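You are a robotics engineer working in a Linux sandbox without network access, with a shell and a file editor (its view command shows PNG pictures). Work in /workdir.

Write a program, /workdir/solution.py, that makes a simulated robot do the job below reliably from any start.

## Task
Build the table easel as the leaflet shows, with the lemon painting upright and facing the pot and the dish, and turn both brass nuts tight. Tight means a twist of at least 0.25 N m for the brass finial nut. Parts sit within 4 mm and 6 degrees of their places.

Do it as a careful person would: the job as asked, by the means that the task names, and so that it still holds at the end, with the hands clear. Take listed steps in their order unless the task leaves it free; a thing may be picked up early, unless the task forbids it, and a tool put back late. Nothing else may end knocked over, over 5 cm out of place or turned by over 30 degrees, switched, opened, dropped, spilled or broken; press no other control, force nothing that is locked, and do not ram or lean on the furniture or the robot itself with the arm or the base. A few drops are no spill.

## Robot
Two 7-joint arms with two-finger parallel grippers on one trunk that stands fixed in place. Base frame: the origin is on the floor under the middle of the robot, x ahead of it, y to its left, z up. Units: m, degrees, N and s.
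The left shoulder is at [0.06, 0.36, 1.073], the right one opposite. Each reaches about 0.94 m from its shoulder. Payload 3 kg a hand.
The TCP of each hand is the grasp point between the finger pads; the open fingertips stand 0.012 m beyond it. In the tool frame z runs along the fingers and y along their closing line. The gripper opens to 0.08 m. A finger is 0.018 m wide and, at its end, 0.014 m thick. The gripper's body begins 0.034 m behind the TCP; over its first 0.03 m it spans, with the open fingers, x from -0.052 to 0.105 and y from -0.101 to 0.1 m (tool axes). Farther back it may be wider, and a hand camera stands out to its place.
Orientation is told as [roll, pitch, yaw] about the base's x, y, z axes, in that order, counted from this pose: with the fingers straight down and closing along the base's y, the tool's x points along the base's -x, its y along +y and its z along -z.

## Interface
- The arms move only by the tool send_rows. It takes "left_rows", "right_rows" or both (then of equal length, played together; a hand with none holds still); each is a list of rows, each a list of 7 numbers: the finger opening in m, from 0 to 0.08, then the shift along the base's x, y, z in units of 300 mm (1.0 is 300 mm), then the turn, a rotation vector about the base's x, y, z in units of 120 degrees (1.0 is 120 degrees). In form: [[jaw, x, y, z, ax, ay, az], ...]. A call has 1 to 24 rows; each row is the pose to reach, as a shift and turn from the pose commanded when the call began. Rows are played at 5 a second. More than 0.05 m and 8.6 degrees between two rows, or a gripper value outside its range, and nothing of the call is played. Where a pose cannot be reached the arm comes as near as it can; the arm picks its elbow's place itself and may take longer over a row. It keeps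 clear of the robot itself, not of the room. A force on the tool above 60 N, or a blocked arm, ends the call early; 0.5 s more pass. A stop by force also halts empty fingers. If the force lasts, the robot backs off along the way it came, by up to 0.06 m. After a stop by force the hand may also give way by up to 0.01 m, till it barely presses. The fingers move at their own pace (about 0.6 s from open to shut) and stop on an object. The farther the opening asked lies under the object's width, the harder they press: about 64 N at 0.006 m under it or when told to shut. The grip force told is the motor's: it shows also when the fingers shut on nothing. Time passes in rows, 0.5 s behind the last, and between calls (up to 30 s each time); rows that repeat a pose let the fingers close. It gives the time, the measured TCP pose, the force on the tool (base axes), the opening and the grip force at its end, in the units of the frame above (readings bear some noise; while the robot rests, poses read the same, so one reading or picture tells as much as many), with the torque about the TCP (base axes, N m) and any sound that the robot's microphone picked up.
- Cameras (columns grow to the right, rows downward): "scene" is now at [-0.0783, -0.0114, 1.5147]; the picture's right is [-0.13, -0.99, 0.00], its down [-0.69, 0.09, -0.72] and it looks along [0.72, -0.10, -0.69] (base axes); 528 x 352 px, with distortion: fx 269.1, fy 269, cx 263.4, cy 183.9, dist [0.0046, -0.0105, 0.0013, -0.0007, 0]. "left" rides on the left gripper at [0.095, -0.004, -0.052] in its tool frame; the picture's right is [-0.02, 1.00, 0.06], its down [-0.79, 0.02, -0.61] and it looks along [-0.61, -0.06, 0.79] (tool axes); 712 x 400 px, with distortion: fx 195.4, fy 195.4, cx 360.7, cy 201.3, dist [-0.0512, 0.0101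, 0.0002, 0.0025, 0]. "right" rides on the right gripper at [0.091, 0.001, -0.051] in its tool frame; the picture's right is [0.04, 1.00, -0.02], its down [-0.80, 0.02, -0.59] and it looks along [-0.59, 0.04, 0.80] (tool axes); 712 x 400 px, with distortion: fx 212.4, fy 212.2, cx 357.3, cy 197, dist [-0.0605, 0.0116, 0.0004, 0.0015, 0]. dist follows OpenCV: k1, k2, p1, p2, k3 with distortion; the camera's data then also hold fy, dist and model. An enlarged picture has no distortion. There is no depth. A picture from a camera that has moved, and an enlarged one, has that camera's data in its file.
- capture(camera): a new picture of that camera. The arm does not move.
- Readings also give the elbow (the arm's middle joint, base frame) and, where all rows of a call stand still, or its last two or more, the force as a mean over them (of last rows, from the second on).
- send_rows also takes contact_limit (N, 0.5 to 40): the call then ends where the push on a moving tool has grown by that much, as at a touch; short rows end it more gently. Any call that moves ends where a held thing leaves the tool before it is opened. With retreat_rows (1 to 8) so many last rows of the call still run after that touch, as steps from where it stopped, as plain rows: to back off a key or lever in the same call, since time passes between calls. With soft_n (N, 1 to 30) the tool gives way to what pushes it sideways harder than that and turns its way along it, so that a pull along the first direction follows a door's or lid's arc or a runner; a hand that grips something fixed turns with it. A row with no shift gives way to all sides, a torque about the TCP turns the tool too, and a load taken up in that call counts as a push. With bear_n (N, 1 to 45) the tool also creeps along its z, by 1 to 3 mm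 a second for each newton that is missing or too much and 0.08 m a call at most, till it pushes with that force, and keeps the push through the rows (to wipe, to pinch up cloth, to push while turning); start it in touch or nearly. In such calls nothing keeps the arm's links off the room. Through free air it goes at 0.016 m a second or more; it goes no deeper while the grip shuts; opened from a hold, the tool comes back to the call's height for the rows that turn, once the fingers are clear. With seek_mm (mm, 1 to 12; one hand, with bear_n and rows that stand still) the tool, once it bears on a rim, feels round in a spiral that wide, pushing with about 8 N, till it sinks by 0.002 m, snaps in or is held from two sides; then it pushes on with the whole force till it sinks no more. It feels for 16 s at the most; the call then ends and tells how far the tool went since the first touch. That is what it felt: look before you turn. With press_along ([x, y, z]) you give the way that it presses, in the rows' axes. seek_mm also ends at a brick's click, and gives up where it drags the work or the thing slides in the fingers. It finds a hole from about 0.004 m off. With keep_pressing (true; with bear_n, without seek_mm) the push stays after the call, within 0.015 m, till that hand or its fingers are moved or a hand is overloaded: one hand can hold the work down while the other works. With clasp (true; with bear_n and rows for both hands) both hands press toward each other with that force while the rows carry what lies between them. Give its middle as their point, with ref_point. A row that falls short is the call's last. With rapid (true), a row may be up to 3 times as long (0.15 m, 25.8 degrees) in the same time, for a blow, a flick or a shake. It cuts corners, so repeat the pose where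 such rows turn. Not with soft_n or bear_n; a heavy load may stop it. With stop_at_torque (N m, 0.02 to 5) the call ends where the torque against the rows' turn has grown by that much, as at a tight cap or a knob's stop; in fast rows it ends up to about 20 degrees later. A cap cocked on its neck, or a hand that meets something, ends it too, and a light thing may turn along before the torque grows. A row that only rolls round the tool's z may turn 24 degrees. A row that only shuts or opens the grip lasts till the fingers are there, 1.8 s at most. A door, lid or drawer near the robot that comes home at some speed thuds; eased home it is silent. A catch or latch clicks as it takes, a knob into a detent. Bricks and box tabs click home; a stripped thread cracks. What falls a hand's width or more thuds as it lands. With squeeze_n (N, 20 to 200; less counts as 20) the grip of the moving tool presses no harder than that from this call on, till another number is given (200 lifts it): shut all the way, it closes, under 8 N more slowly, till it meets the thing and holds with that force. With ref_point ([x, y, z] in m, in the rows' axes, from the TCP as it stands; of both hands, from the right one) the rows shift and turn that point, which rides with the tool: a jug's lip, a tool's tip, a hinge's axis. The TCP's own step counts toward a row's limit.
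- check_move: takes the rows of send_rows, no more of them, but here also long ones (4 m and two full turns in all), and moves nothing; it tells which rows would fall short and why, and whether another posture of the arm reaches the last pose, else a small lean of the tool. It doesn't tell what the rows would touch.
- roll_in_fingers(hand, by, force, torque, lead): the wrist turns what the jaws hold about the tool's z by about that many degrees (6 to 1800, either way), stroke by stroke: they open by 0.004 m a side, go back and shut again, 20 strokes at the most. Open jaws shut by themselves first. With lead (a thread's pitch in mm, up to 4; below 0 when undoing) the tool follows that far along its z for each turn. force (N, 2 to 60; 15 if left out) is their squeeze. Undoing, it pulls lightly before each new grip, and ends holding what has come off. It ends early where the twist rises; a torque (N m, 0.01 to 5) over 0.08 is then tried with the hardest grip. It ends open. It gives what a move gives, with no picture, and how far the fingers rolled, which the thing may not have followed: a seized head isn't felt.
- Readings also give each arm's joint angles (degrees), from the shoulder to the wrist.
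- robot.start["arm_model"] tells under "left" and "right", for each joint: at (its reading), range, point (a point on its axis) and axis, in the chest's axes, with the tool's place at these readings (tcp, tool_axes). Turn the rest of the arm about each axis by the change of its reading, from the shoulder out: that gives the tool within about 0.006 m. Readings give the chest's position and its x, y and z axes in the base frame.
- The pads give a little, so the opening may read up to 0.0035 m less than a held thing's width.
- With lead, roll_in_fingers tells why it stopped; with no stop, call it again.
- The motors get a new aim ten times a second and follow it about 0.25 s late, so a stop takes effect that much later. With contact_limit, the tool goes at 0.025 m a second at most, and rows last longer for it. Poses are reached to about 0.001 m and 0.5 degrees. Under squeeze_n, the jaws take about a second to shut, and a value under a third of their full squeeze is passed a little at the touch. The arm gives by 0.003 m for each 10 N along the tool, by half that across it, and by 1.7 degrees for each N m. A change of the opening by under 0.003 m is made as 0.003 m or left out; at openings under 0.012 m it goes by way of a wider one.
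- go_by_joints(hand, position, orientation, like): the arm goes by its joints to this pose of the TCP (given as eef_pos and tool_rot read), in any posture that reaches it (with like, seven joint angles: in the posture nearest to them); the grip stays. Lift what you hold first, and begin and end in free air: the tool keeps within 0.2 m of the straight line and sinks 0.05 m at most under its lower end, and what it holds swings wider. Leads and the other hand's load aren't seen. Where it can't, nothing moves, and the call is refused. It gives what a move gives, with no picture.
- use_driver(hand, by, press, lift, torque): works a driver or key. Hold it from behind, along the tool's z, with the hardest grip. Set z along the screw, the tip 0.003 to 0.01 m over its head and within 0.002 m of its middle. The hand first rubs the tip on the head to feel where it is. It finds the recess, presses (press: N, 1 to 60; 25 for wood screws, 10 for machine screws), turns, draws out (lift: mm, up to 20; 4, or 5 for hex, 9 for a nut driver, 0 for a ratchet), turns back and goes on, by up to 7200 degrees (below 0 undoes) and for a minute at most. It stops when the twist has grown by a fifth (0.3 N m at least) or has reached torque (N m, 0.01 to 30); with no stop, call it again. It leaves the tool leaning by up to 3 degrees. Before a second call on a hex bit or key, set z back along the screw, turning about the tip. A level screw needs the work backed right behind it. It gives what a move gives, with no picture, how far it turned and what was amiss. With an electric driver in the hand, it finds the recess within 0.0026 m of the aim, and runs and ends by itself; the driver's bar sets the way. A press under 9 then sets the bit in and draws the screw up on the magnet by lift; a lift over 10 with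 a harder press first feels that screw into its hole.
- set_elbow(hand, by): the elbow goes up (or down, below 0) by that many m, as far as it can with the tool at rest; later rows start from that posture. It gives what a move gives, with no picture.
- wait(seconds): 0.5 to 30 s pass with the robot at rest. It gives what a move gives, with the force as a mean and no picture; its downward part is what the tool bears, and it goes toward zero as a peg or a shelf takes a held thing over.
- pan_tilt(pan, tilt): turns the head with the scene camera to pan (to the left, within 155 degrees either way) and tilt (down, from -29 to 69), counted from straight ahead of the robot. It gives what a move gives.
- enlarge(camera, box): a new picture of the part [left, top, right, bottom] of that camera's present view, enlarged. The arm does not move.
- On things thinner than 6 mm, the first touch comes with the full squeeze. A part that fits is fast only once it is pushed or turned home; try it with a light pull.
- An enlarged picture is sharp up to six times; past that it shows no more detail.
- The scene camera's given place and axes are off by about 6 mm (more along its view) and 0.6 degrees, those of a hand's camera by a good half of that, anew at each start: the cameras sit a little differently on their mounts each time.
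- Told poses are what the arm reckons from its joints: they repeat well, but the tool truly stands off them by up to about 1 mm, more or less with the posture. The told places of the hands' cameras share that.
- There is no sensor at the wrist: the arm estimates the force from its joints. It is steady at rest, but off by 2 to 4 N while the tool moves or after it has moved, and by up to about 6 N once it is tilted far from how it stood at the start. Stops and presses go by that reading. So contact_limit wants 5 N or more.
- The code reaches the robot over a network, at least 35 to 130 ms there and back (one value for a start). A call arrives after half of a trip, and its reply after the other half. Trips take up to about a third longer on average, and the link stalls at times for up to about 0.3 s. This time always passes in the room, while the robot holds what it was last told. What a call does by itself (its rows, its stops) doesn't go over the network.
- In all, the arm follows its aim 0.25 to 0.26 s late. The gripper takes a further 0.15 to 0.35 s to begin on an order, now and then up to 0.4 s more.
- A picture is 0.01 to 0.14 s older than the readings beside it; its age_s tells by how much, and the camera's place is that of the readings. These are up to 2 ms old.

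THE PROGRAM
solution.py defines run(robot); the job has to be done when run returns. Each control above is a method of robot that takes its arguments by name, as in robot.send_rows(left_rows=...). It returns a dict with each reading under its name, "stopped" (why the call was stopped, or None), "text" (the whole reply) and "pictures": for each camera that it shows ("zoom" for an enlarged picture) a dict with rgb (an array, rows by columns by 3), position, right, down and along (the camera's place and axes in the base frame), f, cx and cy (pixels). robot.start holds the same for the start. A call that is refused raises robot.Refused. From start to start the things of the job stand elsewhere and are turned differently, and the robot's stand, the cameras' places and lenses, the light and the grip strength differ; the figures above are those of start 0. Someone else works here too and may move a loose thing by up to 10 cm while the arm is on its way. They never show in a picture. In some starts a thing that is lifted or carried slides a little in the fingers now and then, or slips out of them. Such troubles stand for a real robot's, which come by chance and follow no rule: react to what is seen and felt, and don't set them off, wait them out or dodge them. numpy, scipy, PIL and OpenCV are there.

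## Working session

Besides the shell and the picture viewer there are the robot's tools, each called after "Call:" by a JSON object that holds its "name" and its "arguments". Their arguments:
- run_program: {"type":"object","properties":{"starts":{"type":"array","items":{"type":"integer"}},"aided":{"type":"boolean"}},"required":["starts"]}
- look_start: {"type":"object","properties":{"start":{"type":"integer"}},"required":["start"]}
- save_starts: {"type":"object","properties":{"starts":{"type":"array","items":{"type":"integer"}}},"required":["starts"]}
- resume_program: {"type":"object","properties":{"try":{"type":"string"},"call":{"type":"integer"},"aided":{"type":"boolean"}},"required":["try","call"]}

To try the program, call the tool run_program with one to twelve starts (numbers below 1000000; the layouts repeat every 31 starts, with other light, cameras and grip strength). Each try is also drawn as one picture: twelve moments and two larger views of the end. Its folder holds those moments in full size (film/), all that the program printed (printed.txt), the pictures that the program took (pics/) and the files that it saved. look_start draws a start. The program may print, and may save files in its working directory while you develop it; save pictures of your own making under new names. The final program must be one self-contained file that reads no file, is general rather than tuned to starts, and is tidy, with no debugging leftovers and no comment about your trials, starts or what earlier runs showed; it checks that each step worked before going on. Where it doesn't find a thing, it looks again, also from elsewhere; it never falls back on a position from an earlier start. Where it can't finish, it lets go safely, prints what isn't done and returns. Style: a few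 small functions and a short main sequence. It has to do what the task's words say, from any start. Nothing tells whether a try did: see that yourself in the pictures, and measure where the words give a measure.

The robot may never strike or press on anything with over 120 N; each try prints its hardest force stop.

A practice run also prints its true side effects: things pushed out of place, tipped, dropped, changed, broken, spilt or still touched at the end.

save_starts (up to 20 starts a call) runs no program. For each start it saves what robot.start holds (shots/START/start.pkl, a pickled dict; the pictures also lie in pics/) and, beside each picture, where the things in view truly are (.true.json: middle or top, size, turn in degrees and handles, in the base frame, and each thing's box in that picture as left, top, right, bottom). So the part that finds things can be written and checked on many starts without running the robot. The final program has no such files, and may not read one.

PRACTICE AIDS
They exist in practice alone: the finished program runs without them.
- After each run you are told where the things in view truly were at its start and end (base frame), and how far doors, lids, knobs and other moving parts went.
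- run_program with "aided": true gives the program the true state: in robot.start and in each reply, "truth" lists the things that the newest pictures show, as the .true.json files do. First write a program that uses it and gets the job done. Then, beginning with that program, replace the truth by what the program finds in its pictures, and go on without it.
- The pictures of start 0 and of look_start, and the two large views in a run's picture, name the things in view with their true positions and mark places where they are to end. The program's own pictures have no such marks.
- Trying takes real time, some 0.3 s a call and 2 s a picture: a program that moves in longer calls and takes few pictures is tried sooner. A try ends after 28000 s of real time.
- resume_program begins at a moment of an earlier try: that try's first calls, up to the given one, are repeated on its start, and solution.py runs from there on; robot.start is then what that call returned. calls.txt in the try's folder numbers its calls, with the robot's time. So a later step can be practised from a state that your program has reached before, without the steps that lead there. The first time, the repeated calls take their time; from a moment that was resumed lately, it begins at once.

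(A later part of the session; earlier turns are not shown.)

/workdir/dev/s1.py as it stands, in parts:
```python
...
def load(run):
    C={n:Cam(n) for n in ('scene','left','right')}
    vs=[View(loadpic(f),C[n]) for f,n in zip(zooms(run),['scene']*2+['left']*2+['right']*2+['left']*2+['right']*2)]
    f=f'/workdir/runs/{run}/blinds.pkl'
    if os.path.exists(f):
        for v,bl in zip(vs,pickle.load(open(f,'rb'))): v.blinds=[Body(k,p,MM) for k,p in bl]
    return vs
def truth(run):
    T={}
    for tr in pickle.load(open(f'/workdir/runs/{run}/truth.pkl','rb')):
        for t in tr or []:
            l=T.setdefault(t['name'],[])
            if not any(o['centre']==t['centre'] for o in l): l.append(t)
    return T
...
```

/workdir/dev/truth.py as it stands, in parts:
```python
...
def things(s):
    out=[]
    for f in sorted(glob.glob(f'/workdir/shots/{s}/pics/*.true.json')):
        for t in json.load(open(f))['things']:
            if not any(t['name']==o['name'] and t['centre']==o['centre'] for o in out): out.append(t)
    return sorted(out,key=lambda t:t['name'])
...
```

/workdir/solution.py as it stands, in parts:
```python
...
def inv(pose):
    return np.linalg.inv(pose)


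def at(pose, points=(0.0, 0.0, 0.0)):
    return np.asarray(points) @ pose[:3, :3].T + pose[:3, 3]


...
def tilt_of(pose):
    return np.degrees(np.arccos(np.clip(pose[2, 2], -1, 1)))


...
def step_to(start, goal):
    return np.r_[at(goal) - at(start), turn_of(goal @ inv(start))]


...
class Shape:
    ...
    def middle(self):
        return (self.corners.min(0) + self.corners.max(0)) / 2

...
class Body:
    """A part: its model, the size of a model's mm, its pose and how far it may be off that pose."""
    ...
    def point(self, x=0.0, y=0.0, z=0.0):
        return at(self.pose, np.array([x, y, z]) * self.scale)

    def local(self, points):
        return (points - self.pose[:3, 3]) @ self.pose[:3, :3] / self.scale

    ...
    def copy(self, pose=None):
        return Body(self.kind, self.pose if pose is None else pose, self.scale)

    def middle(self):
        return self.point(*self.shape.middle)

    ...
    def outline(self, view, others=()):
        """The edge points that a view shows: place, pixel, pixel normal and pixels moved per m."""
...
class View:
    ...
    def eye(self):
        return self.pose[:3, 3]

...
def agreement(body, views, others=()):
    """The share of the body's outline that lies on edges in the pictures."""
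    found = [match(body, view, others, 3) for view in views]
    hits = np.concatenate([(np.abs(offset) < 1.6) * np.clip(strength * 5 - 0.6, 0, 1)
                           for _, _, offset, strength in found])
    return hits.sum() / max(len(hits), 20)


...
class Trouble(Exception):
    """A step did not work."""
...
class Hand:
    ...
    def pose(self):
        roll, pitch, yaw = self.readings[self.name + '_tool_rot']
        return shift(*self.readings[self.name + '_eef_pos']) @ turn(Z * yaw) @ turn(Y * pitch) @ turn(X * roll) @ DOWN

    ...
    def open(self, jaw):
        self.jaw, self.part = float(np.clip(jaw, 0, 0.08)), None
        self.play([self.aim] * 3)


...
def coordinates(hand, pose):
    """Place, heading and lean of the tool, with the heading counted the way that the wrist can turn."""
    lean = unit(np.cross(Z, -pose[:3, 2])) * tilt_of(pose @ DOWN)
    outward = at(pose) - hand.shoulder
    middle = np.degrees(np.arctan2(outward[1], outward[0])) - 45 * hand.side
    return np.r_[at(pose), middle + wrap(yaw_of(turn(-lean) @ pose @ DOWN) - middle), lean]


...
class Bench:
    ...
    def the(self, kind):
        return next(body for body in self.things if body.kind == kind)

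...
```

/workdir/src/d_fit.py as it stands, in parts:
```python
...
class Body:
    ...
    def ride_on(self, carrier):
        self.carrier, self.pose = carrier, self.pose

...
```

```bash
cd /workdir/dev; cat > hook.py <<'EOF'
# ---- dev harness
import pickle,time,sys,base64,traceback,zlib
np.set_printoptions(precision=1,suppress=True,linewidth=200)
LOG=open('log.txt','w',buffering=1)
class S: n=0; t=0; last={}; truth={}; k=0; pic=0; bench=None; t0=time.time()
def log(*a): print(f'{S.n:4d} {S.t:5.0f}',*a,file=LOG)
NAME={'base':'easel base','upright':'easel upright','brace':'easel brace','peg':'ledge peg','ledge':'easel ledge','painting':'lemon painting','clamp':'dark clamp bar','rail':'easel head rail','pot':'blue water pot','dish':'white paint dish','nut':'brass finial nut'}
K6=np.array([1e3,1e3,1e3,1,1,1])
def extra(o): return [l for l in o['text'].split('\n') if l.strip() and not l.startswith(('left_','right_','time','chest','head','stops so','left joints','right joints','taken')) and 'times; it has' not in l]
class Proxy:
    def __init__(s,r): s.r=r; s.start=r.start; s.Refused=r.Refused
    def __getattr__(s,n):
        f=getattr(s.r,n)
        def g(**k):
            o=f(**k); S.n+=1; S.t=o.get('time',S.t); S.last=o
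            N={}
            for t in o.get('truth') or []: N.setdefault(t['name'],[]).append(t)
            if n in('enlarge','capture'): S.truth.update(N)
            if n not in('enlarge','capture','pan_tilt') and extra(o): log('   >',n,' | '.join(extra(o))[:400])
            return o
        return g
def draw(view,bodies,others=()):
    im=np.clip(view.rgb[:,:,::-1],0,255).astype(np.uint8).copy()
    for j,b in enumerate(bodies):
        for p in b.outline(view,[*bodies,*others])[1]: cv2.circle(im,tuple(np.rint(p*8).astype(int)),6,[(0,255,0),(255,0,255),(255,255,0),(0,0,255)][j%4],-1,cv2.LINE_AA,3)
    return im if view.camera.name=='scene' else im[::-1,::-1]
def vs_truth(b):
    T=S.truth.get(NAME.get(b.kind))
    if not T: return ''
    t=min(T,key=lambda t:np.linalg.norm(b.middle()-t['centre'])); return f"T{(b.middle()-t['centre'])*1e3}t{t.get('tilt')}"
def state(B):
    T=B.things
    return dict(things=[(b.kind,b.pose,b.scale,T.index(b.carrier) if b.carrier in T else None) for b in T],fitted={k:T.index(b) for k,b in B.fitted.items()},missing=list(B.missing),level=B.level,scale=B.scale,mounts=[c.mount for c in (B.head,B.hands[0].camera,B.hands[1].camera)],n=S.n)
def restore(B,s):
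    B.things=[Body(k,p,sc) for k,p,sc,_ in s['things']]
    for b,t in zip(B.things,s['things']):
        if t[3] is not None: b.ride_on(B.things[t[3]])
    B.fitted={k:B.things[i] for k,i in s['fitted'].items()}; B.missing=s['missing']; B.level=s['level']; B.scale=s['scale']
    for c,m in zip((B.head,B.hands[0].camera,B.hands[1].camera),s['mounts']): c.mount=m
def wrapf(name,owner=None):
    def deco(w):
        f=getattr(owner,name) if owner else globals()[name]
        g=lambda *a,**k:w(f,*a,**k); g.__name__=name
        setattr(owner,name,g) if owner else globals().__setitem__(name,g)
    return deco
@wrapf('zoom',Camera)
def _(f,*a):
    v=f(*a); v.n=S.n; return v
@wrapf('measure')
def _(f,B,bodies,views,*a,**k):
    before=[b.pose for b in bodies]
    pickle.dump(dict(things=[(b.kind,b.pose,b.scale) for b in B.things if b not in bodies],bodies=[(b.kind,b.pose,b.scale,b.pivot,b.spread) for b in bodies],views=[(v.n,v.camera.name,v.camera.mount,[(b.kind,b.pose) for b in v.blinds]) for v in views]),open(f'm{S.n:04d}.pkl','wb'))
    try: return f(B,bodies,views,*a,**k)
    finally:
        log('  meas',*[f'| {b.kind[:3]} {step_to(p,b.pose)*K6} a'+','.join(f'{agreement(b,[v],B.things)*100:.0f}' for v in views)+vs_truth(b) for b,p in zip(bodies,before)])
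        ims=[cv2.resize(draw(v,bodies,B.things),(712,400)) for v in views]; ims+=[ims[0]*0]*(len(ims)%2)*(len(ims)>1)
        cv2.imwrite(f'm{S.n:04d}.jpg',np.vstack([np.hstack(ims[i:i+2]) for i in range(0,len(ims),2)]),[1,85])
@wrapf('feel',Hand)
def _(f,h,goal,*a,**k):
    r=f(h,goal,*a,**k); log('  feel',h.name,r,'short',step_to(h.pose,goal)[:3]*1e3,'F',S.last[h.name+'_ft_force']); return r
@wrapf('shut_on',Hand)
def _(f,h,part,w):
    try: return f(h,part,w)
    finally: log(' grip',h.name,part.kind,f'{h.width*1e3:.1f}/{w*1e3:.1f}',part.local(at(h.pose)),coordinates(h,h.pose)[3:],S.last[h.name+'_grasp_force'])
@wrapf('advance')
def _(f,h,j,d,*a):
    e=step_to(np.eye(4),inv(j.pose())@h.part.pose)*K6; r=f(h,j,d,*a); log(' advance',j.kind,'from',e,'to',d,f'got {r:.1f}'); return r
@wrapf('review')
def _(f,B):
    n=S.n; old=list(B.things); f(B)
    if S.n-n>5: log(' review took',S.n-n,'new',[(b.kind,b.point()*1e3,round(tilt_of(b.pose))) for b in B.things if b not in old],'missing',B.missing)
for _n in ('put_aside','make_room','pull_rack','free_hands'):
    @wrapf(_n)
    def _(f,B,*a,**k): log(' '+f.__name__,*[x.kind for x in a[:1]]); return f(B,*a,**k)
RESUME=None
@wrapf('attempt')
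def _(f,B,step,*a):
    S.k+=1; S.bench=B
    if RESUME:
        k,s1,sk=pickle.loads(zlib.decompress(base64.b64decode(RESUME)))
        if S.k==1: restore(B,s1); pickle.dump(s1,open('state02.pkl','wb')); S.n+=sk['n']
        if S.k<k: return
        if S.k==k: restore(B,sk)
    if S.k>STOP: raise SystemExit
    pickle.dump(state(B),open(f'state{S.k:02d}.pkl','wb'))
    log(f'== {S.k}',step.__name__,*[x for x in a if isinstance(x,(str,int))],f'real {time.time()-S.t0:.0f} cpu {time.process_time():.0f}')
    r=f(B,step,*a)
    if step.__name__=='survey': log(' scale',B.scale*1e3,'level',B.level,B.missing,*[f'{b.kind[:3]}{vs_truth(b)}' for b in B.things])
    if step.__name__=='fit': log(' DONE',a,step_to(np.eye(4),inv(B.the('base').pose)@B.fitted[a].pose)/np.r_[[B.scale]*3,1,1,1])
    return r
def _init(s,m): Exception.__init__(s,m); log('!! TROUBLE',m,[f.name for f in traceback.extract_stack() if f.name not in('_','<lambda>','_init')][-4:])
Trouble.__init__=_init
STOP=99
@wrapf('run')
def _(f,robot):
    try: f(Proxy(robot))
    except SystemExit: pass
    except Exception: log('!! CRASH',traceback.format_exc()); raise
    log('END',f'real {time.time()-S.t0:.0f} cpu {time.process_time():.0f}')
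EOF
cat > mk.py <<'EOF'
# mk.py [stop] [run k] : build solution.py with the harness
import sys,glob,pickle,base64,zlib
s=''.join(open(f).read().rstrip('\n')+'\n\n\n' for f in sorted(glob.glob('/workdir/src/[a-z]_*.py')))
a=sys.argv[1:]
if a[:1]==['final']: s=s.rstrip('\n')+'\n'
else:
    s+=open('/workdir/dev/hook.py').read()
    if a: s+=f'STOP={a[0]}\n'
    if len(a)>2:
        L=lambda k:pickle.load(open(f'/workdir/runs/{a[1]}/state{k:02d}.pkl','rb')); k=int(a[2])
        s+=f'RESUME={base64.b64encode(zlib.compress(pickle.dumps((k,L(2),L(k)))))!r}\n'; print('call',L(k)['n'])
    if len(a)>3: s+=open(a[3]).read()
compile(s,'s','exec'); open('/workdir/solution.py','w').write(s)
EOF
python mk.py 99; sed -i 's/for _ in range(3):\n        try/XX/' ../solution.py
```

```text
(no output)
```

Call:
{"name": "run_program", "arguments": {"starts": [8,4], "aided": true}}

```text
start 8: the program ran to its end; ended at 398 s after 305 calls; force stops 0; side effects: easel peg is still touched; easel base hangs over the edge; picture: runs/014_start8/film.png
truly, at the start (base frame, m): easel base middle [0.744, -0.038, 0.759], turned -88.0 degrees; easel upright middle [0.75, -0.23, 0.859], turned 68.0 degrees; easel brace middle [0.697, -0.208, 0.79], turned -112.0 degrees; ledge peg middle [0.596, -0.292, 0.75], turned 33.0 degrees; easel upright middle [0.729, -0.281, 0.859], turned -21.0 degrees; easel brace middle [0.676, -0.259, 0.79], turned -112.0 degrees; ledge peg middle [0.566, -0.228, 0.75], turned -74.0 degrees; easel ledge middle [0.772, 0.132, 0.754], turned -9.0 degrees; lemon painting middle [0.618, 0.243, 0.793], turned 118.0 degrees; dark clamp bar middle [0.828, 0.204, 0.753], turned -7.0 degrees; easel head rail middle [0.837, 0.295, 0.752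], turned -7.0 degrees; blue water pot middle [0.648, -0.351, 0.766], turned -1.0 degrees; white paint dish middle [0.882, -0.363, 0.755], turned 11.0 degrees; brass finial nut middle [0.549, -0.311, 0.752], turned -60.0 degrees; brass finial nut middle [0.558, -0.157, 0.752], turned -98.0 degrees; parts block middle [0.709, -0.243, 0.761], turned -112.0 degrees
truly, at the end (base frame, m): easel base middle [0.554, -0.263, 0.758], turned -91.0 degrees; easel upright middle [0.575, -0.338, 0.859], turned 88.0 degrees; easel brace middle [0.612, -0.339, 0.787], turned -91.0 degrees; ledge peg middle [0.59, -0.38, 0.75], turned 89.0 degrees; easel upright middle [0.579, -0.189, 0.858], turned 89.0 degrees; easel brace middle [0.616, -0.19, 0.786], turned -91.0 degrees; ledge peg middle [0.558, -0.201, 0.788], turned -107.0 degrees; easel ledge middle [0.772, 0.132, 0.754], turned -9.0 degrees; lemon painting middle [0.618, 0.243, 0.793], turned 118.0 degrees; dark clamp bar middle [0.828, 0.204, 0.753], turned -7.0 degrees; easel head rail middle [0.837, 0.295, 0.752], turned -7.0 degrees; blue water pot middle [0.64, -0.392, 0.766], turned -31.0 degrees; white paint dish middle [0.882, -0.363, 0.755], turned 11.0 degrees; brass finial nut middle [0.545, -0.382, 0.752], turned -71.0 degrees; brass finial nut middle [0.521, -0.381, 0.752], turned -143.0 degrees; parts block middle [0.724, -0.351, 0.761], turned -49.0 degrees
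Stopped: right hand: the arm fell short. Not fitted: peg, peg, ledge, painting, clamp, rail, nut, nut, dish, pot

start 4: the program crashed; ended at 3 s after 4 calls; force stops 0; side effects: none; picture: runs/014_start4/film.png
truly, at the start (base frame, m): easel base middle [0.773, -0.005, 0.753], turned -79.0 degrees; easel upright middle [0.774, -0.187, 0.85], turned 76.0 degrees; easel brace middle [0.72, -0.174, 0.783], turned -104.0 degrees; ledge peg middle [0.593, -0.322, 0.744], turned -153.0 degrees; easel upright middle [0.761, -0.239, 0.85], turned 76.0 degrees; easel brace middle [0.707, -0.226, 0.783], turned -104.0 degrees; ledge peg middle [0.569, -0.142, 0.744], turned -45.0 degrees; easel ledge middle [0.775, 0.137, 0.748], turned 9.0 degrees; lemon painting middle [0.631, 0.186, 0.786], turned 99.0 degrees; dark clamp bar middle [0.777, 0.219, 0.747], turned -9.0 degrees; easel head rail middle [0.74, 0.289, 0.746], turned -22.0 degrees; blue water pot middle [0.72, -0.365, 0.759], turned 29.0 degrees; white paint dish middle [0.675, -0.302, 0.749], turned -27.0 degrees; brass finial nut middle [0.628, -0.07, 0.746], turned -88.0 degrees; brass finial nut middle [0.829, -0.307, 0.746], turned -109.0 degrees; slotted block middle [0.631, 0.186, 0.75], turned -81.0 degrees
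truly, at the end (base frame, m): easel base middle [0.773, -0.005, 0.753], turned -79.0 degrees; easel upright middle [0.774, -0.187, 0.85], turned 76.0 degrees; easel brace middle [0.72, -0.174, 0.783], turned -104.0 degrees; ledge peg middle [0.593, -0.322, 0.744], turned -153.0 degrees; easel upright middle [0.761, -0.239, 0.85], turned 76.0 degrees; easel brace middle [0.707, -0.226, 0.783], turned -104.0 degrees; ledge peg middle [0.569, -0.142, 0.744], turned -45.0 degrees; easel ledge middle [0.775, 0.137, 0.748], turned 9.0 degrees; lemon painting middle [0.631, 0.186, 0.786], turned 99.0 degrees; dark clamp bar middle [0.777, 0.219, 0.747], turned -9.0 degrees; easel head rail middle [0.74, 0.289, 0.746], turned -22.0 degrees; blue water pot middle [0.72, -0.365, 0.759], turned 29.0 degrees; white paint dish middle [0.675, -0.302, 0.749], turned -27.0 degrees; brass finial nut middle [0.628, -0.07, 0.746], turned -88.0 degrees; brass finial nut middle [0.829, -0.307, 0.746], turned -109.0 degrees; parts block middle [0.736, -0.205, 0.755], turned -104.0 degrees
Traceback (most recent call last):
  File "solution.py", line 1445, in <lambda>
    g=lambda *a,**k:w(f,*a,**k); g.__name__=name
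                    ~^^^^^^^^^^
  File "solution.py", line 1498, in _
    try: f(Proxy(robot))
         ~^^^^^^^^^^^^^^
  File "solution.py", line 1391, in run
    bench = Bench(robot)
  File "solution.py", line 789, in __init__
    hand.move(hand.home, 40)
    ~~~~~~~~~^^^^^^^^^^^^^^^
  File "solution.py", line 648, in move
    self.follow(between(self.aim, goal, mm, 6), **options)
    ~~~~~~~~~~~^^^^^^^^^^^^^^^^^^^^^^^^^^^^^^^^^^^^^^^^^^^
  File "solution.py", line 645, in follow
    raise Trouble(f'{self.name} hand: {amiss}')
<run_path>.Trouble: left hand: stopped in row 6 (left hand): the arm was blocked; the commanded pose is now the measured one
```

```bash
cd /workdir; cat runs/*_start8/log.txt | cut -c1-260 | head -120
```

```text
   8     7 == 1 survey real 7 cpu 0
  24    47    > send_rows stopped in row 14 (left hand): the force on the tool changed by as much as was asked; the commanded pose now lies on the row's line, as far along as the tool got
  24    47   feel left True short [ -0.3   0.  -23.9] F [0.7, -0.9, 1.1]
  25    48  scale 0.9973397839352577 level 0.7463 [] basT[-0.3 -0.1  0.3]t0 tab lea rac sta paiT[-0.4 -0.7  1.2]t0 ledT[-1.  -1.   0.5]t0 claT[-0.1 -0.6  0.7]t0 raiT[-0.1 -0.8  0.9]t0 uprT[0.1 0.2 0.7]t0 uprT[-0.1 -0.4  0.8]t0 braT[-0.5  0.1  1.7]t0 braT[-0.6 
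  25    48 == 2 slide_base real 57 cpu 17
  28    54  put_aside nut
  30    58   meas | nut [0.3 0.5 0.  0.  0.  0.1] a90T[0.6 0.6 0.7]t0
  32    65   feel right False short [ 0.   0.5 -0.2] F [1.1, 0.5, 1.0]
  33    67  grip right nut 22.0/23.5 [ 0.7  0.2 14.5] [44.5 -0.1  0.   0. ] 64.2
  37    72   meas | nut [-1.9 -0.2  1.7  0.2  0.2 -0.3] a76,60T[-1.7 -0.3  1.8]t0
  39    76    > send_rows stopped in row 9 (right hand): the force on the tool changed by as much as was asked; the commanded pose now lies on the row's line, as far along as the tool got
  39    76   feel right True short [ -0.2   0.  -13.8] F [-0.6, 0.2, 0.9]
  44    87   meas | bas [ 1.3 -0.3  0.   0.   0.  -0. ] a100T[ 1.2 -0.2  0.3]t0
  46    94   feel left False short [ 0.2 -0.5  0.2] F [0.9, -1.3, 0.4]
  47    96  grip left base 15.5/19.2 [ -5.  -59.2   8.7] [ 2.2  0.  -0.   0. ] 63.5
  54   116 == 3 fit upright -1 real 129 cpu 18
  58   120   meas | upr [ 0.6  2.2  0.   0.5  0.  -1. ] a86T[0.5 1.  0.8]t0
  60   127   feel right False short [ 0.2 -0.2 -0.2] F [-0.7, -0.6, 1.1]
  61   128  grip right upright 16.0/16.0 [  0.2  -0.1 186.2] [69.1  0.3 -0.   0. ] 63.9
  66   140   meas | upr [ 1.1 -2.4  0.9 -0.7 -0.3 -0.5] a76,86T[-0.7  0.3  1.4]t0
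  72   142   meas | upr [-0.8 -0.1 -0.7  0.2  0.2  0.1] a84,89,82,79T[-0.4 -0.2  0.6]t0 | bas [-0.4 -0.7  1.1 -0.   0.  -0.2] a83,0,100,99T[-0.1 -0.1  0.2]t0
  77   143   meas | upr [ 0.5  0.2 -0.3  0.   0.   0.2] a86,92,80,82T[-0.8 -0.4  0.9]t0 | bas [ 0.1 -0.1  0.1  0.  -0.   0.1] a84,0,99,100T[-0.  -0.2  0.3]t0
  82   145   meas | upr [-0.3 -1.  -0.5 -0.2 -0.2  0.2] a85,82,62,70T[-0.8 -0.8  0.4]t0 | bas [-0.1 -0.1  0.1 -0.   0.  -0. ] a88,0,94,99T[-0.2 -0.3  0.3]t0
  87   146   meas | upr [-0.5  0.8  0.4  0.2  0.1  0.1] a70,69,76,84T[-1.  -0.4 -0.1]t0 | bas [-0.   0.1  0.   0.  -0.   0. ] a80,0,100,100T[-0.2 -0.2  0.4]t0
  92   147   meas | upr [ 0.2  0.1  0.2 -0.1 -0.   0. ] a66,73,80,89T[-0.4 -0.5  1. ]t0 | bas [ 0.2  0.   0.   0.  -0.   0. ] a82,0,100,100T[-0.1 -0.1  0.4]t0
  97   148   meas | upr [ 0.   0.1 -0.1  0.   0.1  0. ] a64,69,81,81T[-0.4  0.1  0.2]t0 | bas [ 0.1 -0.   0.1 -0.   0.  -0. ] a79,0,97,99T[ 0.  -0.2  0.5]t0
  99   151    > send_rows stopped in row 5 (right hand): the force on the tool changed by as much as was asked; the commanded pose now lies on the row's line, as far along as the tool got
  99   151   feel right True short [ -0.1   0.  -24.5] F [0.3, 0.8, 0.6]
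  99   151  advance upright from [-0.3  0.4  2.9  0.   0.  -0.1] to 26 got 1.3
 104   152   meas | upr [-0.1  0.1 -0.1  0.1  0.  -0. ] a68,65,76,79T[-0.6 -0.5  0.3]t0 | bas [-0.1  0.3 -0.  -0.   0.  -0. ] a85,0,99,99T[-0.   0.2  0.5]t0
 109   154   meas | upr [ 0.6 -1.6 -0.9 -0.3 -0.2  0. ] a71,92,65,70T[ 0.4 -1.3 -1. ]t0 | bas [ 0.1 -0.4 -0.1  0.  -0.   0. ] a82,0,100,99T[ 0.  -0.3  0.4]t0
 114   155   meas | upr [-0.4  1.2 -3.2  0.   0.1  0. ] a71,80,59,73T[-0.3 -0.6 -4.2]t0 | bas [-0.1  0.1  0.  -0.   0.  -0. ] a83,0,100,99T[-0.1 -0.1  0.4]t0
 119   156   meas | upr [-0.   0.  -4.   0.1  0.1 -0.2] a56,85,58,76T[-0.5 -0.1 -7.3]t0 | bas [ 0.1 -0.1 -0.3 -0.   0.  -0. ] a88,0,100,99T[ 0.  -0.2  0.1]t0
 120   160   feel right False short [0.2 0.3 0.2] F [0.8, 0.8, 2.1]
 120   160  advance upright from [-0.1  0.2 -0.6 -0.   0.  -0.2] to 26 got 26.9
 126   163   meas | upr [-0.1  0.3  0.8 -0.1 -0.1 -0.4] a71,84,79,86T[ 0.1 -0.4  1.1]t0 | bas [-0.1  0.3  0.3  0.  -0.   0. ] a83,100,100,99T[-0.1  0.1  0.4]t0
 126   163  DONE ('upright', -1) [-75.   25.2 -20.5   0.5  -0.1  -0.4]
 126   163 == 4 fit upright 1 real 224 cpu 22
 132   177   meas | upr [ 1.   2.9  0.   0.5 -0.2 -0.3] a96T[0.7 2.1 0.7]t0
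 134   183   feel right False short [-0.2  0.2  0.2] F [-0.9, 1.1, 2.7]
 135   185  grip right upright 16.0/16.0 [  0.1   0.2 185.9] [68.6  0.4  0.  -0. ] 64.3
 140   195   meas | upr [-2.8 -1.3  0.8 -0.1  0.6  0.2] a84,87T[ 0.2 -0.3  0.9]t1
 146   197   meas | upr [-0.   0.8 -0.8  0.   0.   0.4] a95,97,98,100T[-0.7 -0.1  0.5]t0 | bas [ 0.7  0.1  0.1  0.  -0.   0. ] a91,0,95,99T[0.2 0.6 0.4]t0
 151   198   meas | upr [-0.1 -0.2 -1.4 -0.   0.   0.1] a97,100,96,99T[-0.6  0.4 -0.6]t0 | bas [-0. -0.  0.  0. -0.  0.] a78,0,95,100T[0.2 0.6 0.5]t0
 156   199   meas | upr [ 0.1  0.1 -2.4 -0.1 -0.1  0.3] a56,100,96,99T[-0.7 -0.2 -3.2]t0 | bas [ 0.   0.1 -0.1 -0.   0.  -0. ] a93,0,95,99T[0.2 0.7 0.4]t0
 161   201   meas | upr [-0.  -0.1 -2.2  0.1  0.1  0.1] a94,100,92,99T[-0.4  0.5 -5.7]t0 | bas [ 0.1 -0.3 -0.1  0.  -0.   0. ] a62,0,94,98T[0.3 0.5 0.3]t0
 162   204   feel right False short [-0.   0.2 -0.2] F [0.8, 0.3, 1.9]
 162   204  advance upright from [ 0.2 -0.3  0.1 -0.   0.1  0.3] to 26 got 25.4
 168   208   meas | upr [-0.4  0.5  1.5  0.1  0.1  0.5] a70,100,98,98T[-0.3 -0.1  1.7]t0 | bas [-0.   0.2  0.   0.  -0.   0. ] a89,0,96,100T[0.3 0.7 0.3]t0
 168   208  DONE ('upright', 1) [ 75.2  24.7 -19.5   0.3  -0.1   0.4]
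 168   208 == 5 fit brace -1 real 289 cpu 24
 175   222   meas | bra [ 0.4 -0.4  0.   0.   0.  -0.2] a95T[-0.3 -0.6  1.4]t0
 177   228   feel right False short [ 0.2  0.6 -0.1] F [1.4, 1.9, 3.2]
 178   230  grip right brace 11.0/12.0 [ 0.6 18.2 17.4] [158.    7.4  18.8  -0. ] 63.9
 183   240   meas | bra [-1.1 -0.3  0.1 -0.8  0.  -0.3] a80,76T[ 0.3 -0.5  1.3]t1
 187   242   meas | bra [0.4 0.1 0.8 0.2 0.  0.1] a73,88T[0.2 0.1 1.2]t2 | bas [ 0.2 -0.6  0.4 -0.   0.  -0.1] a84,85T[-0.3 -0.   0.7]t0
 190   243   meas | bra [-0.1  0.1 -0.1 -0.1 -0.1 -0.2] a70,83T[-0.5 -0.4  1.7]t1 | bas [-0.3  0.2  0.   0.  -0.   0. ] a80,88T[-0.6  0.2  0.8]t0
 193   244   meas | bra [-0.1 -0.2  0.1  0.1 -0.   0. ] a74,80T[-0.5 -0.3  1.8]t1 | bas [ 0.  -0.2  0.1 -0.   0.  -0. ] a83,86T[-0.5  0.1  0.9]t0
 196   246   meas | bra [ 0.1  0.4 -0.  -0.2  0.   0. ] a69,70T[-0.3 -0.2  1.1]t1 | bas [ 0.1  0.2  0.  -0.   0.  -0. ] a84,88T[-0.4  0.3  0.9]t0
 199   247   meas | bra [ 0.1 -0.3  0.   0.1  0.2 -0. ] a68,81T[-0.5 -0.7  1.8]t1 | bas [ 0.   0.1 -0.2 -0.   0.  -0. ] a81,88T[-0.4  0.4  0.8]t0
 202   248   meas | bra [-0.2 -0.   0.  -0.  -0.1 -0. ] a73,80T[-0.1 -0.   1.4]t1 | bas [-0.2 -0.2  0.1  0.  -0.   0. ] a81,88T[-0.6  0.1  0.9]t0
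 204   252    > send_rows stopped in row 9 (right hand): the force on the tool changed by as much as was asked; the commanded pose now lies on the row's line, as far along as the tool got
 204   252   feel right True short [ 0.2  0.  -5.4] F [0.4, 2.8, 2.1]
 204   252  advance brace from [-0.   0.2  1.8  0.1 -0.1 -0.3] to 15 got 9.2
 208   255   meas | bra [ 0.5 -0.   0.2  0.1 -0.1 -0.2] a63,96T[-0.7  0.2  0.7]t0 | bas [ 0.   0.2 -0.2  0.  -0.   0.1] a85,94T[-0.5  0.3  0.6]t0
 208   255  DONE ('brace', -1) [-75.   61.6   0.5   0.4  -0.   -0.3]
 208   255 == 6 fit brace 1 real 347 cpu 25
 216   273   meas | bra [ 0.5 -0.3  0.   0.   0.  -0.2] a96T[-0.1 -0.3  1.7]t0
 218   280   feel right False short [ 0.6 -0.  -0.1] F [0.4, 1.2, 0.2]
 219   281  grip right brace 11.0/12.0 [ 0.2 17.6 17.3] [158.1   7.6  18.6  -0. ] 63.8
 224   294   meas | bra [-0.9 -0.8  0.6 -0.3 -0.6  0.2] a91,86T[-0.4 -0.8  1.9]t1
 228   296   meas | bra [-0.3  1.5 -0.3  0.  -0.1  0.1] a68,85T[-1.5  0.5  1.4]t1 | bas [ 0.9  0.1  0.3 -0.   0.  -0.6] a95,88T[0.2 0.7 0.9]t0
 231   298   meas | bra [ 0.5 -0.7  0.2  0.3 -0.1 -0.3] a70,86T[-0.3 -0.5  1.4]t1 | bas [-0.  -0.5  0.2  0.  -0.   0.3] a90,52T[0.2 0.2 1.1]t0
 232   299    > send_rows stopped in row 4 (right hand): the force on the tool changed by as much as was asked; the commanded pose now lies on the row's line, as far along as the tool got
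 232   299   feel right True short [ -0.2   0.2 -14.4] F [0.5, 1.5, 0.0]
 232   299  advance brace from [-0.3 -0.1  3.   0.   0.2 -0.4] to 15 got 0.4
 235   300   meas | bra [-0.5  0.8 -0.3 -0.  -0.  -0. ] a70,86T[-0.8  0.2  1.3]t0 | bas [-0.3  0.4 -0.2 -0.   0.  -0.2] a78,91T[-0.1  0.6  0.9]t0
 238   301   meas | bra [ 0.7 -0.9  0.3  0.2  0.  -0.2] a63,79T[ 0.1 -0.4  1.4]t0 | bas [ 0.6 -0.6  0.3  0.  -0.   0.2] a74,53T[0.5 0.1 1.2]t0
 241   302   meas | bra [-0.1 -0.3 -0.2 -0.1  0.2  0.2] a77,81T[-0.9 -1.2  1.3]t0 | bas [-0.3 -0.2 -0.3 -0.   0.  -0.1] a77,57T[ 0.2 -0.1  0.9]t0
 244   303   meas | bra [-0.1  0.5 -0.  -0.  -0.2 -0.1] a70,86T[-0.9 -0.2  1.8]t0 | bas [-0.2  0.7 -0.3 -0.   0.  -0.3] a86,86T[-0.   0.6  0.6]t0
 245   306    > send_rows stopped in row 9 (right hand): the force on the tool changed by as much as was asked; the commanded pose now lies on the row's line, as far along as the tool got
 245   306   feel right True short [-0.   0.4 -5.8] F [1.9, 0.9, 2.6]
 245   306  advance brace from [-0.3  0.1  1.9  0.1  0.1  0.5] to 15 got 8.8
 249   309   meas | bra [-0.2  1.1  0.2  1.2  0.6  0.2] a83,94T[-1.3  1.5  0.2]t0 | bas [-0.2  0.1  0.2  0.  -0.   0.4] a97,74T[-0.2  0.7  0.8]t0
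 249   309  DONE ('brace', 1) [74.9 59.6  0.  -0.9  0.2 -0.3]
 249   309 == 7 slide_base real 414 cpu 28
 255   324   meas | bas [ 1.5 -1.5  0.  -0.   0.  -0. ] a71T[ 0.7 -1.   0.8]t0
 257   330   feel left False short [ 1.2 -1.3  0.6] F [1.9, -1.9, 0.7]
 258   332  grip left base 15.5/19.2 [ -4.5 -60.6   8.6] [-51.8   0.5   0.   -0. ] 64.3
 265   348 == 8 fit peg -1 real 460 cpu 28
 269   355   meas | peg [1.  0.5 0.  0.  0.  0.1] a94T[-0.2 -0.3  0.4]t0
 271   361   feel right False short [ 0.2 -0.6  0.9] F [1.5, -0.3, 0.1]
 272   363  grip right peg 18.7/19.9 [ -0.6 -15.   11. ] [ 15.9   9.5 -33.8   0. ] 63.9
 277   375   meas | peg [ 0.2  0.5  0.4  0.5 -0.3 -0.1] a90,93T[-0.1  0.6  1. ]t0
 281   377   meas | peg [-0.5  0.3 -0.1  0.1  0.5 -0.4] a96,89T[-0.1 -0.2  1.5]t1 | upr [ 1.3 -0.2 -0.2  0.1 -0.  -0.7] a87,82T[0.4 0.6 0.1]t0
 282   379    > send_rows stopped in row 6 (right hand): the force on the tool changed by as much as was asked; the commanded pose now lies on the row's line, as far along as the tool got
 282   379   feel right True short [ 8.8 -3.  -0.9] F [-0.3, -0.8, 1.5]
 282   379  advance peg from [-0.2 -4.9 -0.  -0.5 -0.1  0.2] to 11 got 2.2
 285   379   meas | peg [-0.2 -0.2 -0.1 -0.2 -0.1  0.1] a94,86T[-0.4 -0.5  1.6]t1 | upr [-0.7 -0.1  0.1 -0.4 -1.6 -0.7] a77,91T[-0.2 -0.6  0.1]t2
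 288   380   meas | peg [ 0.  -0.1 -0.2  0.   0.  -0.1] a86,82T[-0.4  0.4  1.3]t1 | upr [ 1.2 -0.1 -0.   0.5  1.1  0.6] a83,100T[0.1 0.2 0.1]t0
 291   382   meas | peg [ 0.6  0.1  0.3  0.2 -0.  -0.1] a96,93T[0.2 0.2 1.5]t1 | upr [-0.5  0.5  0.   0.1  0.3  0.2] a92,94T[0.1 0.4 0.1]t0
 292   384    > send_rows stopped in row 7 (right hand): the force on the tool changed by as much as was asked; the commanded pose now lies on the row's line, as far along as the tool got
 292   384   feel right True short [ 3.2 -2.2  0.3] F [0.9, 0.5, -0.8]
 292   384  advance peg from [ 0.3 -1.1 -0.1  0.1  0.1 -0.4] to 11 got 7.2
 295   385   meas | peg [-0.4  0.4 -0.1 -0.1  0.1  0. ] a92,76T[0.3 0.4 0.9]t1 | upr [-2.5  0.7  0.3  1.1 -0.5 -0.3] a39,86T[ 2.6 -0.9  0.4]t3
 298   386 !! TROUBLE the upright is not where it should be ['line_up', 'sight_held', 'sight', 'measure']
 298   386   meas | peg [-0.1 -0.4  0.3  0.1 -0.1  0.2] a82,89T[-0.7 -0.   1.3]t1 | upr [ 0.   1.2  0.   0.2 -0.1  0.2] a6,82T[ 7.4 -2.1  0.4]t3
 298   386  free_hands
 304   397   meas | peg [ 3.7 -1.  -5.1 -0.8  1.7  0.2] a73,0T[  4.9  -2.3 -14. ]t36
 305   398 !! TROUBLE right hand: the arm fell short ['free_hands', 'set_down', 'move', 'follow']
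 305   398 END real 541 cpu 31
```

```bash
cd /workdir && wc -l src/*.py dev/*.py && cat src/a_geom.py src/b_shape.py src/c_parts.py
```

```text
    86 src/a_geom.py
    71 src/b_shape.py
    51 src/c_parts.py
   240 src/d_fit.py
    85 src/e_find.py
   134 src/f_hand.py
   103 src/g_plan.py
   197 src/h_bench.py
   159 src/i_handle.py
   222 src/j_joint.py
    52 src/k_main.py
    35 dev/base0.py
    67 dev/base1.py
    18 dev/c1.py
    35 dev/c2.py
    12 dev/c3.py
    16 dev/c4.py
    26 dev/c5.py
    12 dev/c6.py
    40 dev/c7.py
    27 dev/c8.py
    23 dev/c9.py
    18 dev/dbg.py
    74 dev/dry.py
    36 dev/e1.py
    27 dev/e2.py
    36 dev/e3.py
    28 dev/e4.py
    17 dev/e5.py
    30 dev/e6.py
    21 dev/e7.py
    12 dev/e8.py
     4 dev/ed.py
    99 dev/hook.py
    19 dev/lay.py
    20 dev/lib.py
    13 dev/mk.py
    29 dev/p1.py
    16 dev/p2.py
    40 dev/s1.py
    12 dev/s2.py
    17 dev/s3.py
    17 dev/sheet.py
    15 dev/stats0.py
    12 dev/truth.py
  2323 total
"""Build the table easel of the leaflet with a two-armed robot.

Every part is found by fitting a model of its edges to the cameras' pictures, measured
again in the fingers just before it is set in, and looked at once more after it is let go.
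Lengths are in m and angles in degrees; only the part models are drawn in mm.
"""
import itertools
from collections import namedtuple
from functools import cached_property, partial

import cv2
import numpy as np
from scipy.spatial.transform import Rotation

MM = 0.001
X, Y, Z = np.eye(3)


# ---------------------------------------------------------------- poses (4 x 4 matrices)

def unit(v):
    return v / np.maximum(np.linalg.norm(v, axis=-1, keepdims=True), 1e-12)


def wrap(angle):
    return (angle + 180) % 360 - 180


def shift(x=0.0, y=0.0, z=0.0):
    pose = np.eye(4)
    pose[:3, 3] = x, y, z
    return pose


def turn(vector):
    pose = np.eye(4)
    pose[:3, :3] = cv2.Rodrigues(np.radians(np.asarray(vector, float)))[0]
    return pose


def turn_of(pose):
    return Rotation.from_matrix(pose[:3, :3]).as_rotvec(degrees=True)


def inv(pose):
    return np.linalg.inv(pose)


def at(pose, points=(0.0, 0.0, 0.0)):
    return np.asarray(points) @ pose[:3, :3].T + pose[:3, 3]


def yaw_of(pose):
    return np.degrees(np.arctan2(pose[1, 0], pose[0, 0]))


def tilt_of(pose):
    return np.degrees(np.arccos(np.clip(pose[2, 2], -1, 1)))


def upright_at(point, yaw):
    return shift(*point) @ turn(Z * yaw)


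def moved(pose, step, pivot=None):
    """The pose shifted by step[:3] and turned by step[3:] about the pivot, in base axes."""
    pivot = at(pose) if pivot is None else pivot
    return shift(*(pivot + step[:3])) @ turn(step[3:]) @ shift(*-pivot) @ pose


def step_to(start, goal):
    return np.r_[at(goal) - at(start), turn_of(goal @ inv(start))]


def apart(a, b, mm, degrees):
    """How many times this distance or this angle two poses differ by."""
    step = step_to(a, b)
    return max(np.linalg.norm(step[:3]) / (mm * MM), np.linalg.norm(step[3:]) / degrees)


def between(start, goal, mm, degrees):
    """The straight way to the goal, in steps of at most this size."""
    count = int(apart(start, goal, mm, degrees)) + 1
    return [moved(start, step_to(start, goal) * (i + 1) / count) for i in range(count)]


# ---------------------------------------------------------------- part models

def rect(width, depth, x=0.0, y=0.0):
    return np.array([[1, -1], [1, 1], [-1, 1], [-1, -1]]) * [width / 2, depth / 2] + [x, y]


def disc(diameter, x=0.0, y=0.0, sides=None):
    angle = np.linspace(0, 2 * np.pi, sides or (40 if diameter > 12 else 20), endpoint=False)
    return np.c_[np.cos(angle), np.sin(angle)] * diameter / 2 + [x, y]


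class Shape:
    """Convex solids, and points on their edges with the normals of the faces that meet there."""
    ACROSS = {'z': np.array([X, Y, Z]), 'x': np.array([Y, Z, X]), 'y': np.array([Z, X, Y])}

    def __init__(self):
        self.edges = np.zeros((0, 14))
        self.solids = []
        self.corners = np.zeros((0, 3))

    @cached_property
    def middle(self):
        return (self.corners.min(0) + self.corners.max(0)) / 2

    @cached_property
    def radius(self):
        return np.linalg.norm(self.corners - self.middle, axis=1).max()

    @cached_property
    def wire(self):
        return np.vstack([self.corners, self.edges[::2, :3]])

    def edge(self, a, b, normal1, normal2, bevel=0.0, smooth=False):
        length = np.linalg.norm(b - a)
        count = 1 if length < 4.5 else int(np.clip(length / 2, 3, 40))
        points = a + np.outer((np.arange(count) + 1) / (count + 1), b - a)
        rest = np.r_[unit(b - a), normal1, normal2, bevel, smooth]
        self.edges = np.vstack([self.edges, np.c_[points, np.tile(rest, (count, 1))]])

    def solid(self, outline, low, high, axis='z', bevel=0.0, rims=(True, True)):
        """Add a convex, anticlockwise outline drawn out along an axis."""
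        frame = self.ACROSS[axis]
        foot, top = (np.c_[outline, np.full(len(outline), h)] @ frame for h in (low, high))
        sides = unit(np.cross(foot - np.roll(foot, 1, axis=0), frame[2]))
        for i, side in enumerate(sides):
            self.edge(foot[i - 1], top[i - 1], sides[i - 1], side, bevel, len(outline) > 8)
            for wanted, ring, normal in zip(rims, (foot, top), (-frame[2], frame[2])):
                if wanted:
                    self.edge(ring[i - 1], ring[i], side, normal, bevel)
        normals = np.vstack([sides, -frame[2], frame[2]])
        self.solids.append((normals, np.r_[(sides * foot).sum(1), -low, high]))
        self.corners = np.vstack([self.corners, foot, top])
        return self

    def holes(self, outlines, level, axis='z', facing=1):
        """Add the mouths of holes in a face."""
        frame = self.ACROSS[axis]
        for outline in outlines:
            ring = np.c_[outline, np.full(len(outline), level)] @ frame
            for i in range(len(ring)):
                self.edge(ring[i - 1], ring[i], facing * frame[2], facing * frame[2])
        return self

    def known_by(self, *lines):
        """Keep only these level lines as edges."""
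        self.edges = self.edges[:0]
        for a, b in lines:
            self.edge(a, b, Z, Z)
        return self


SPAN = 75          # from the middle of the base to each upright
ROW = 25           # the uprights' row on the base
POST = 195         # an upright without its stud
PEG_LEVEL = 73     # the cross hole above an upright's foot
SLOT = 60.9        # the middle of a brace's slot on the base
WEB = 19.3         # the wood between the base's two recesses, as the fingers meet it
RECESS = {'pot': (-34, -59), 'dish': (30, -59)}
BRACE_OUTLINE = np.array([[-27.5, 0], [27.5, 0], [27.5, 10], [-13.5, 40], [-27.5, 40]])


def pair(outline, spacing=SPAN):
    return [outline + [side * spacing, 0] for side in (-1, 1)]


def bar(length, width, height, holes):
    return Shape().solid(rect(length, width), 0, height).holes(holes, height)


SHAPES = {
    'base': Shape().solid(rect(210, 190), -26, 0).holes(
        pair(rect(16.6, 16.6, 0, ROW)) + pair(rect(12.6, 38.7, 0, SLOT))
        + [disc(43.2, *RECESS['pot']), disc(53.2, *RECESS['dish'])], 0),
    'upright': Shape().solid(rect(16, 16), 0, POST, bevel=0.8).solid(disc(6), POST, 217, rims=(False, False))
    .holes([disc(8.1, PEG_LEVEL)], 8, 'y').holes([disc(8.1, PEG_LEVEL)], -8, 'y', -1),
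    'brace': Shape().solid(BRACE_OUTLINE, -6, 6, 'x', 0.8).solid(rect(12, 38), -10, 0, rims=(True, False)),
    'peg': Shape().solid(rect(20, 22, 0, -11), -4, 4, bevel=0.6).solid(disc(7.6), 0, 26.5, 'y', rims=(False, False)),
    'ledge': bar(200, 44, 16, pair(rect(17.4, 17.4)) + [rect(125.3, 8.8)]),
    'clamp': bar(190, 30, 15, pair(rect(17.4, 17.4))),
    'rail': bar(184, 24, 13, pair(disc(7.2))),
    'painting': bar(123, 8, 88, []),
    'nut': Shape().solid(disc(23.6), 0, 13).holes([disc(6.3)], 13),
    'pot': Shape().solid(disc(42), 0, 40).holes([disc(36)], 40),
    'dish': Shape().solid(disc(52), 0, 18).holes([disc(46)], 18),
    'rack': bar(100, 116, 30, []),
    'stand': bar(80, 50, 20, []),
    'leaflet': Shape().solid([[-15, 0], [190, 0], [140, 290]], -245, 245, 'x').known_by((-210 * X, 210 * X)),
    'table': Shape().solid(rect(650, 1200, 325, 600), -25, 0).solid(rect(800, 300, -390, 1115), 0, 1000)
    .known_by((0 * X, 400 * X), (0 * Y, 400 * Y)),
    'finger': Shape().solid(rect(18, 14.5, 0, 7.25), -7, 12)
    .solid([[9, -34], [26, -34], [26, -18], [14.5, 0], [3, -7]], -9, 9, 'x'),
    'gripper': Shape().solid([[-34, -21], [-34, 21], [-90, 33], [-157, 33], [-157, -33], [-90, -33]], -105, 105, 'y')
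    .solid(rect(35, 34, -37.5), -81, -43).solid([[-46, 98], [-68, 113], [-85, 88], [-61, 73]], -22, 22, 'y')
    .solid([[-68, 83], [-80, 88], [-106, 30], [-94, 26]], -12, 12, 'y').solid(disc(106, sides=8), -262, -108),
    'forearm': Shape().solid(rect(110, 145, 0, 22), -55, 300),
}
ROUND, SQUARE = range(0, 360, 30), range(0, 360, 90)
# The turns that leave a thing as it was.
ALIKE = {**dict.fromkeys(SHAPES, (0,)), **dict.fromkeys(('nut', 'pot', 'dish'), ROUND),
         **dict.fromkeys(('upright', 'ledge', 'clamp', 'rail', 'rack', 'stand'), (0, 180))}
```

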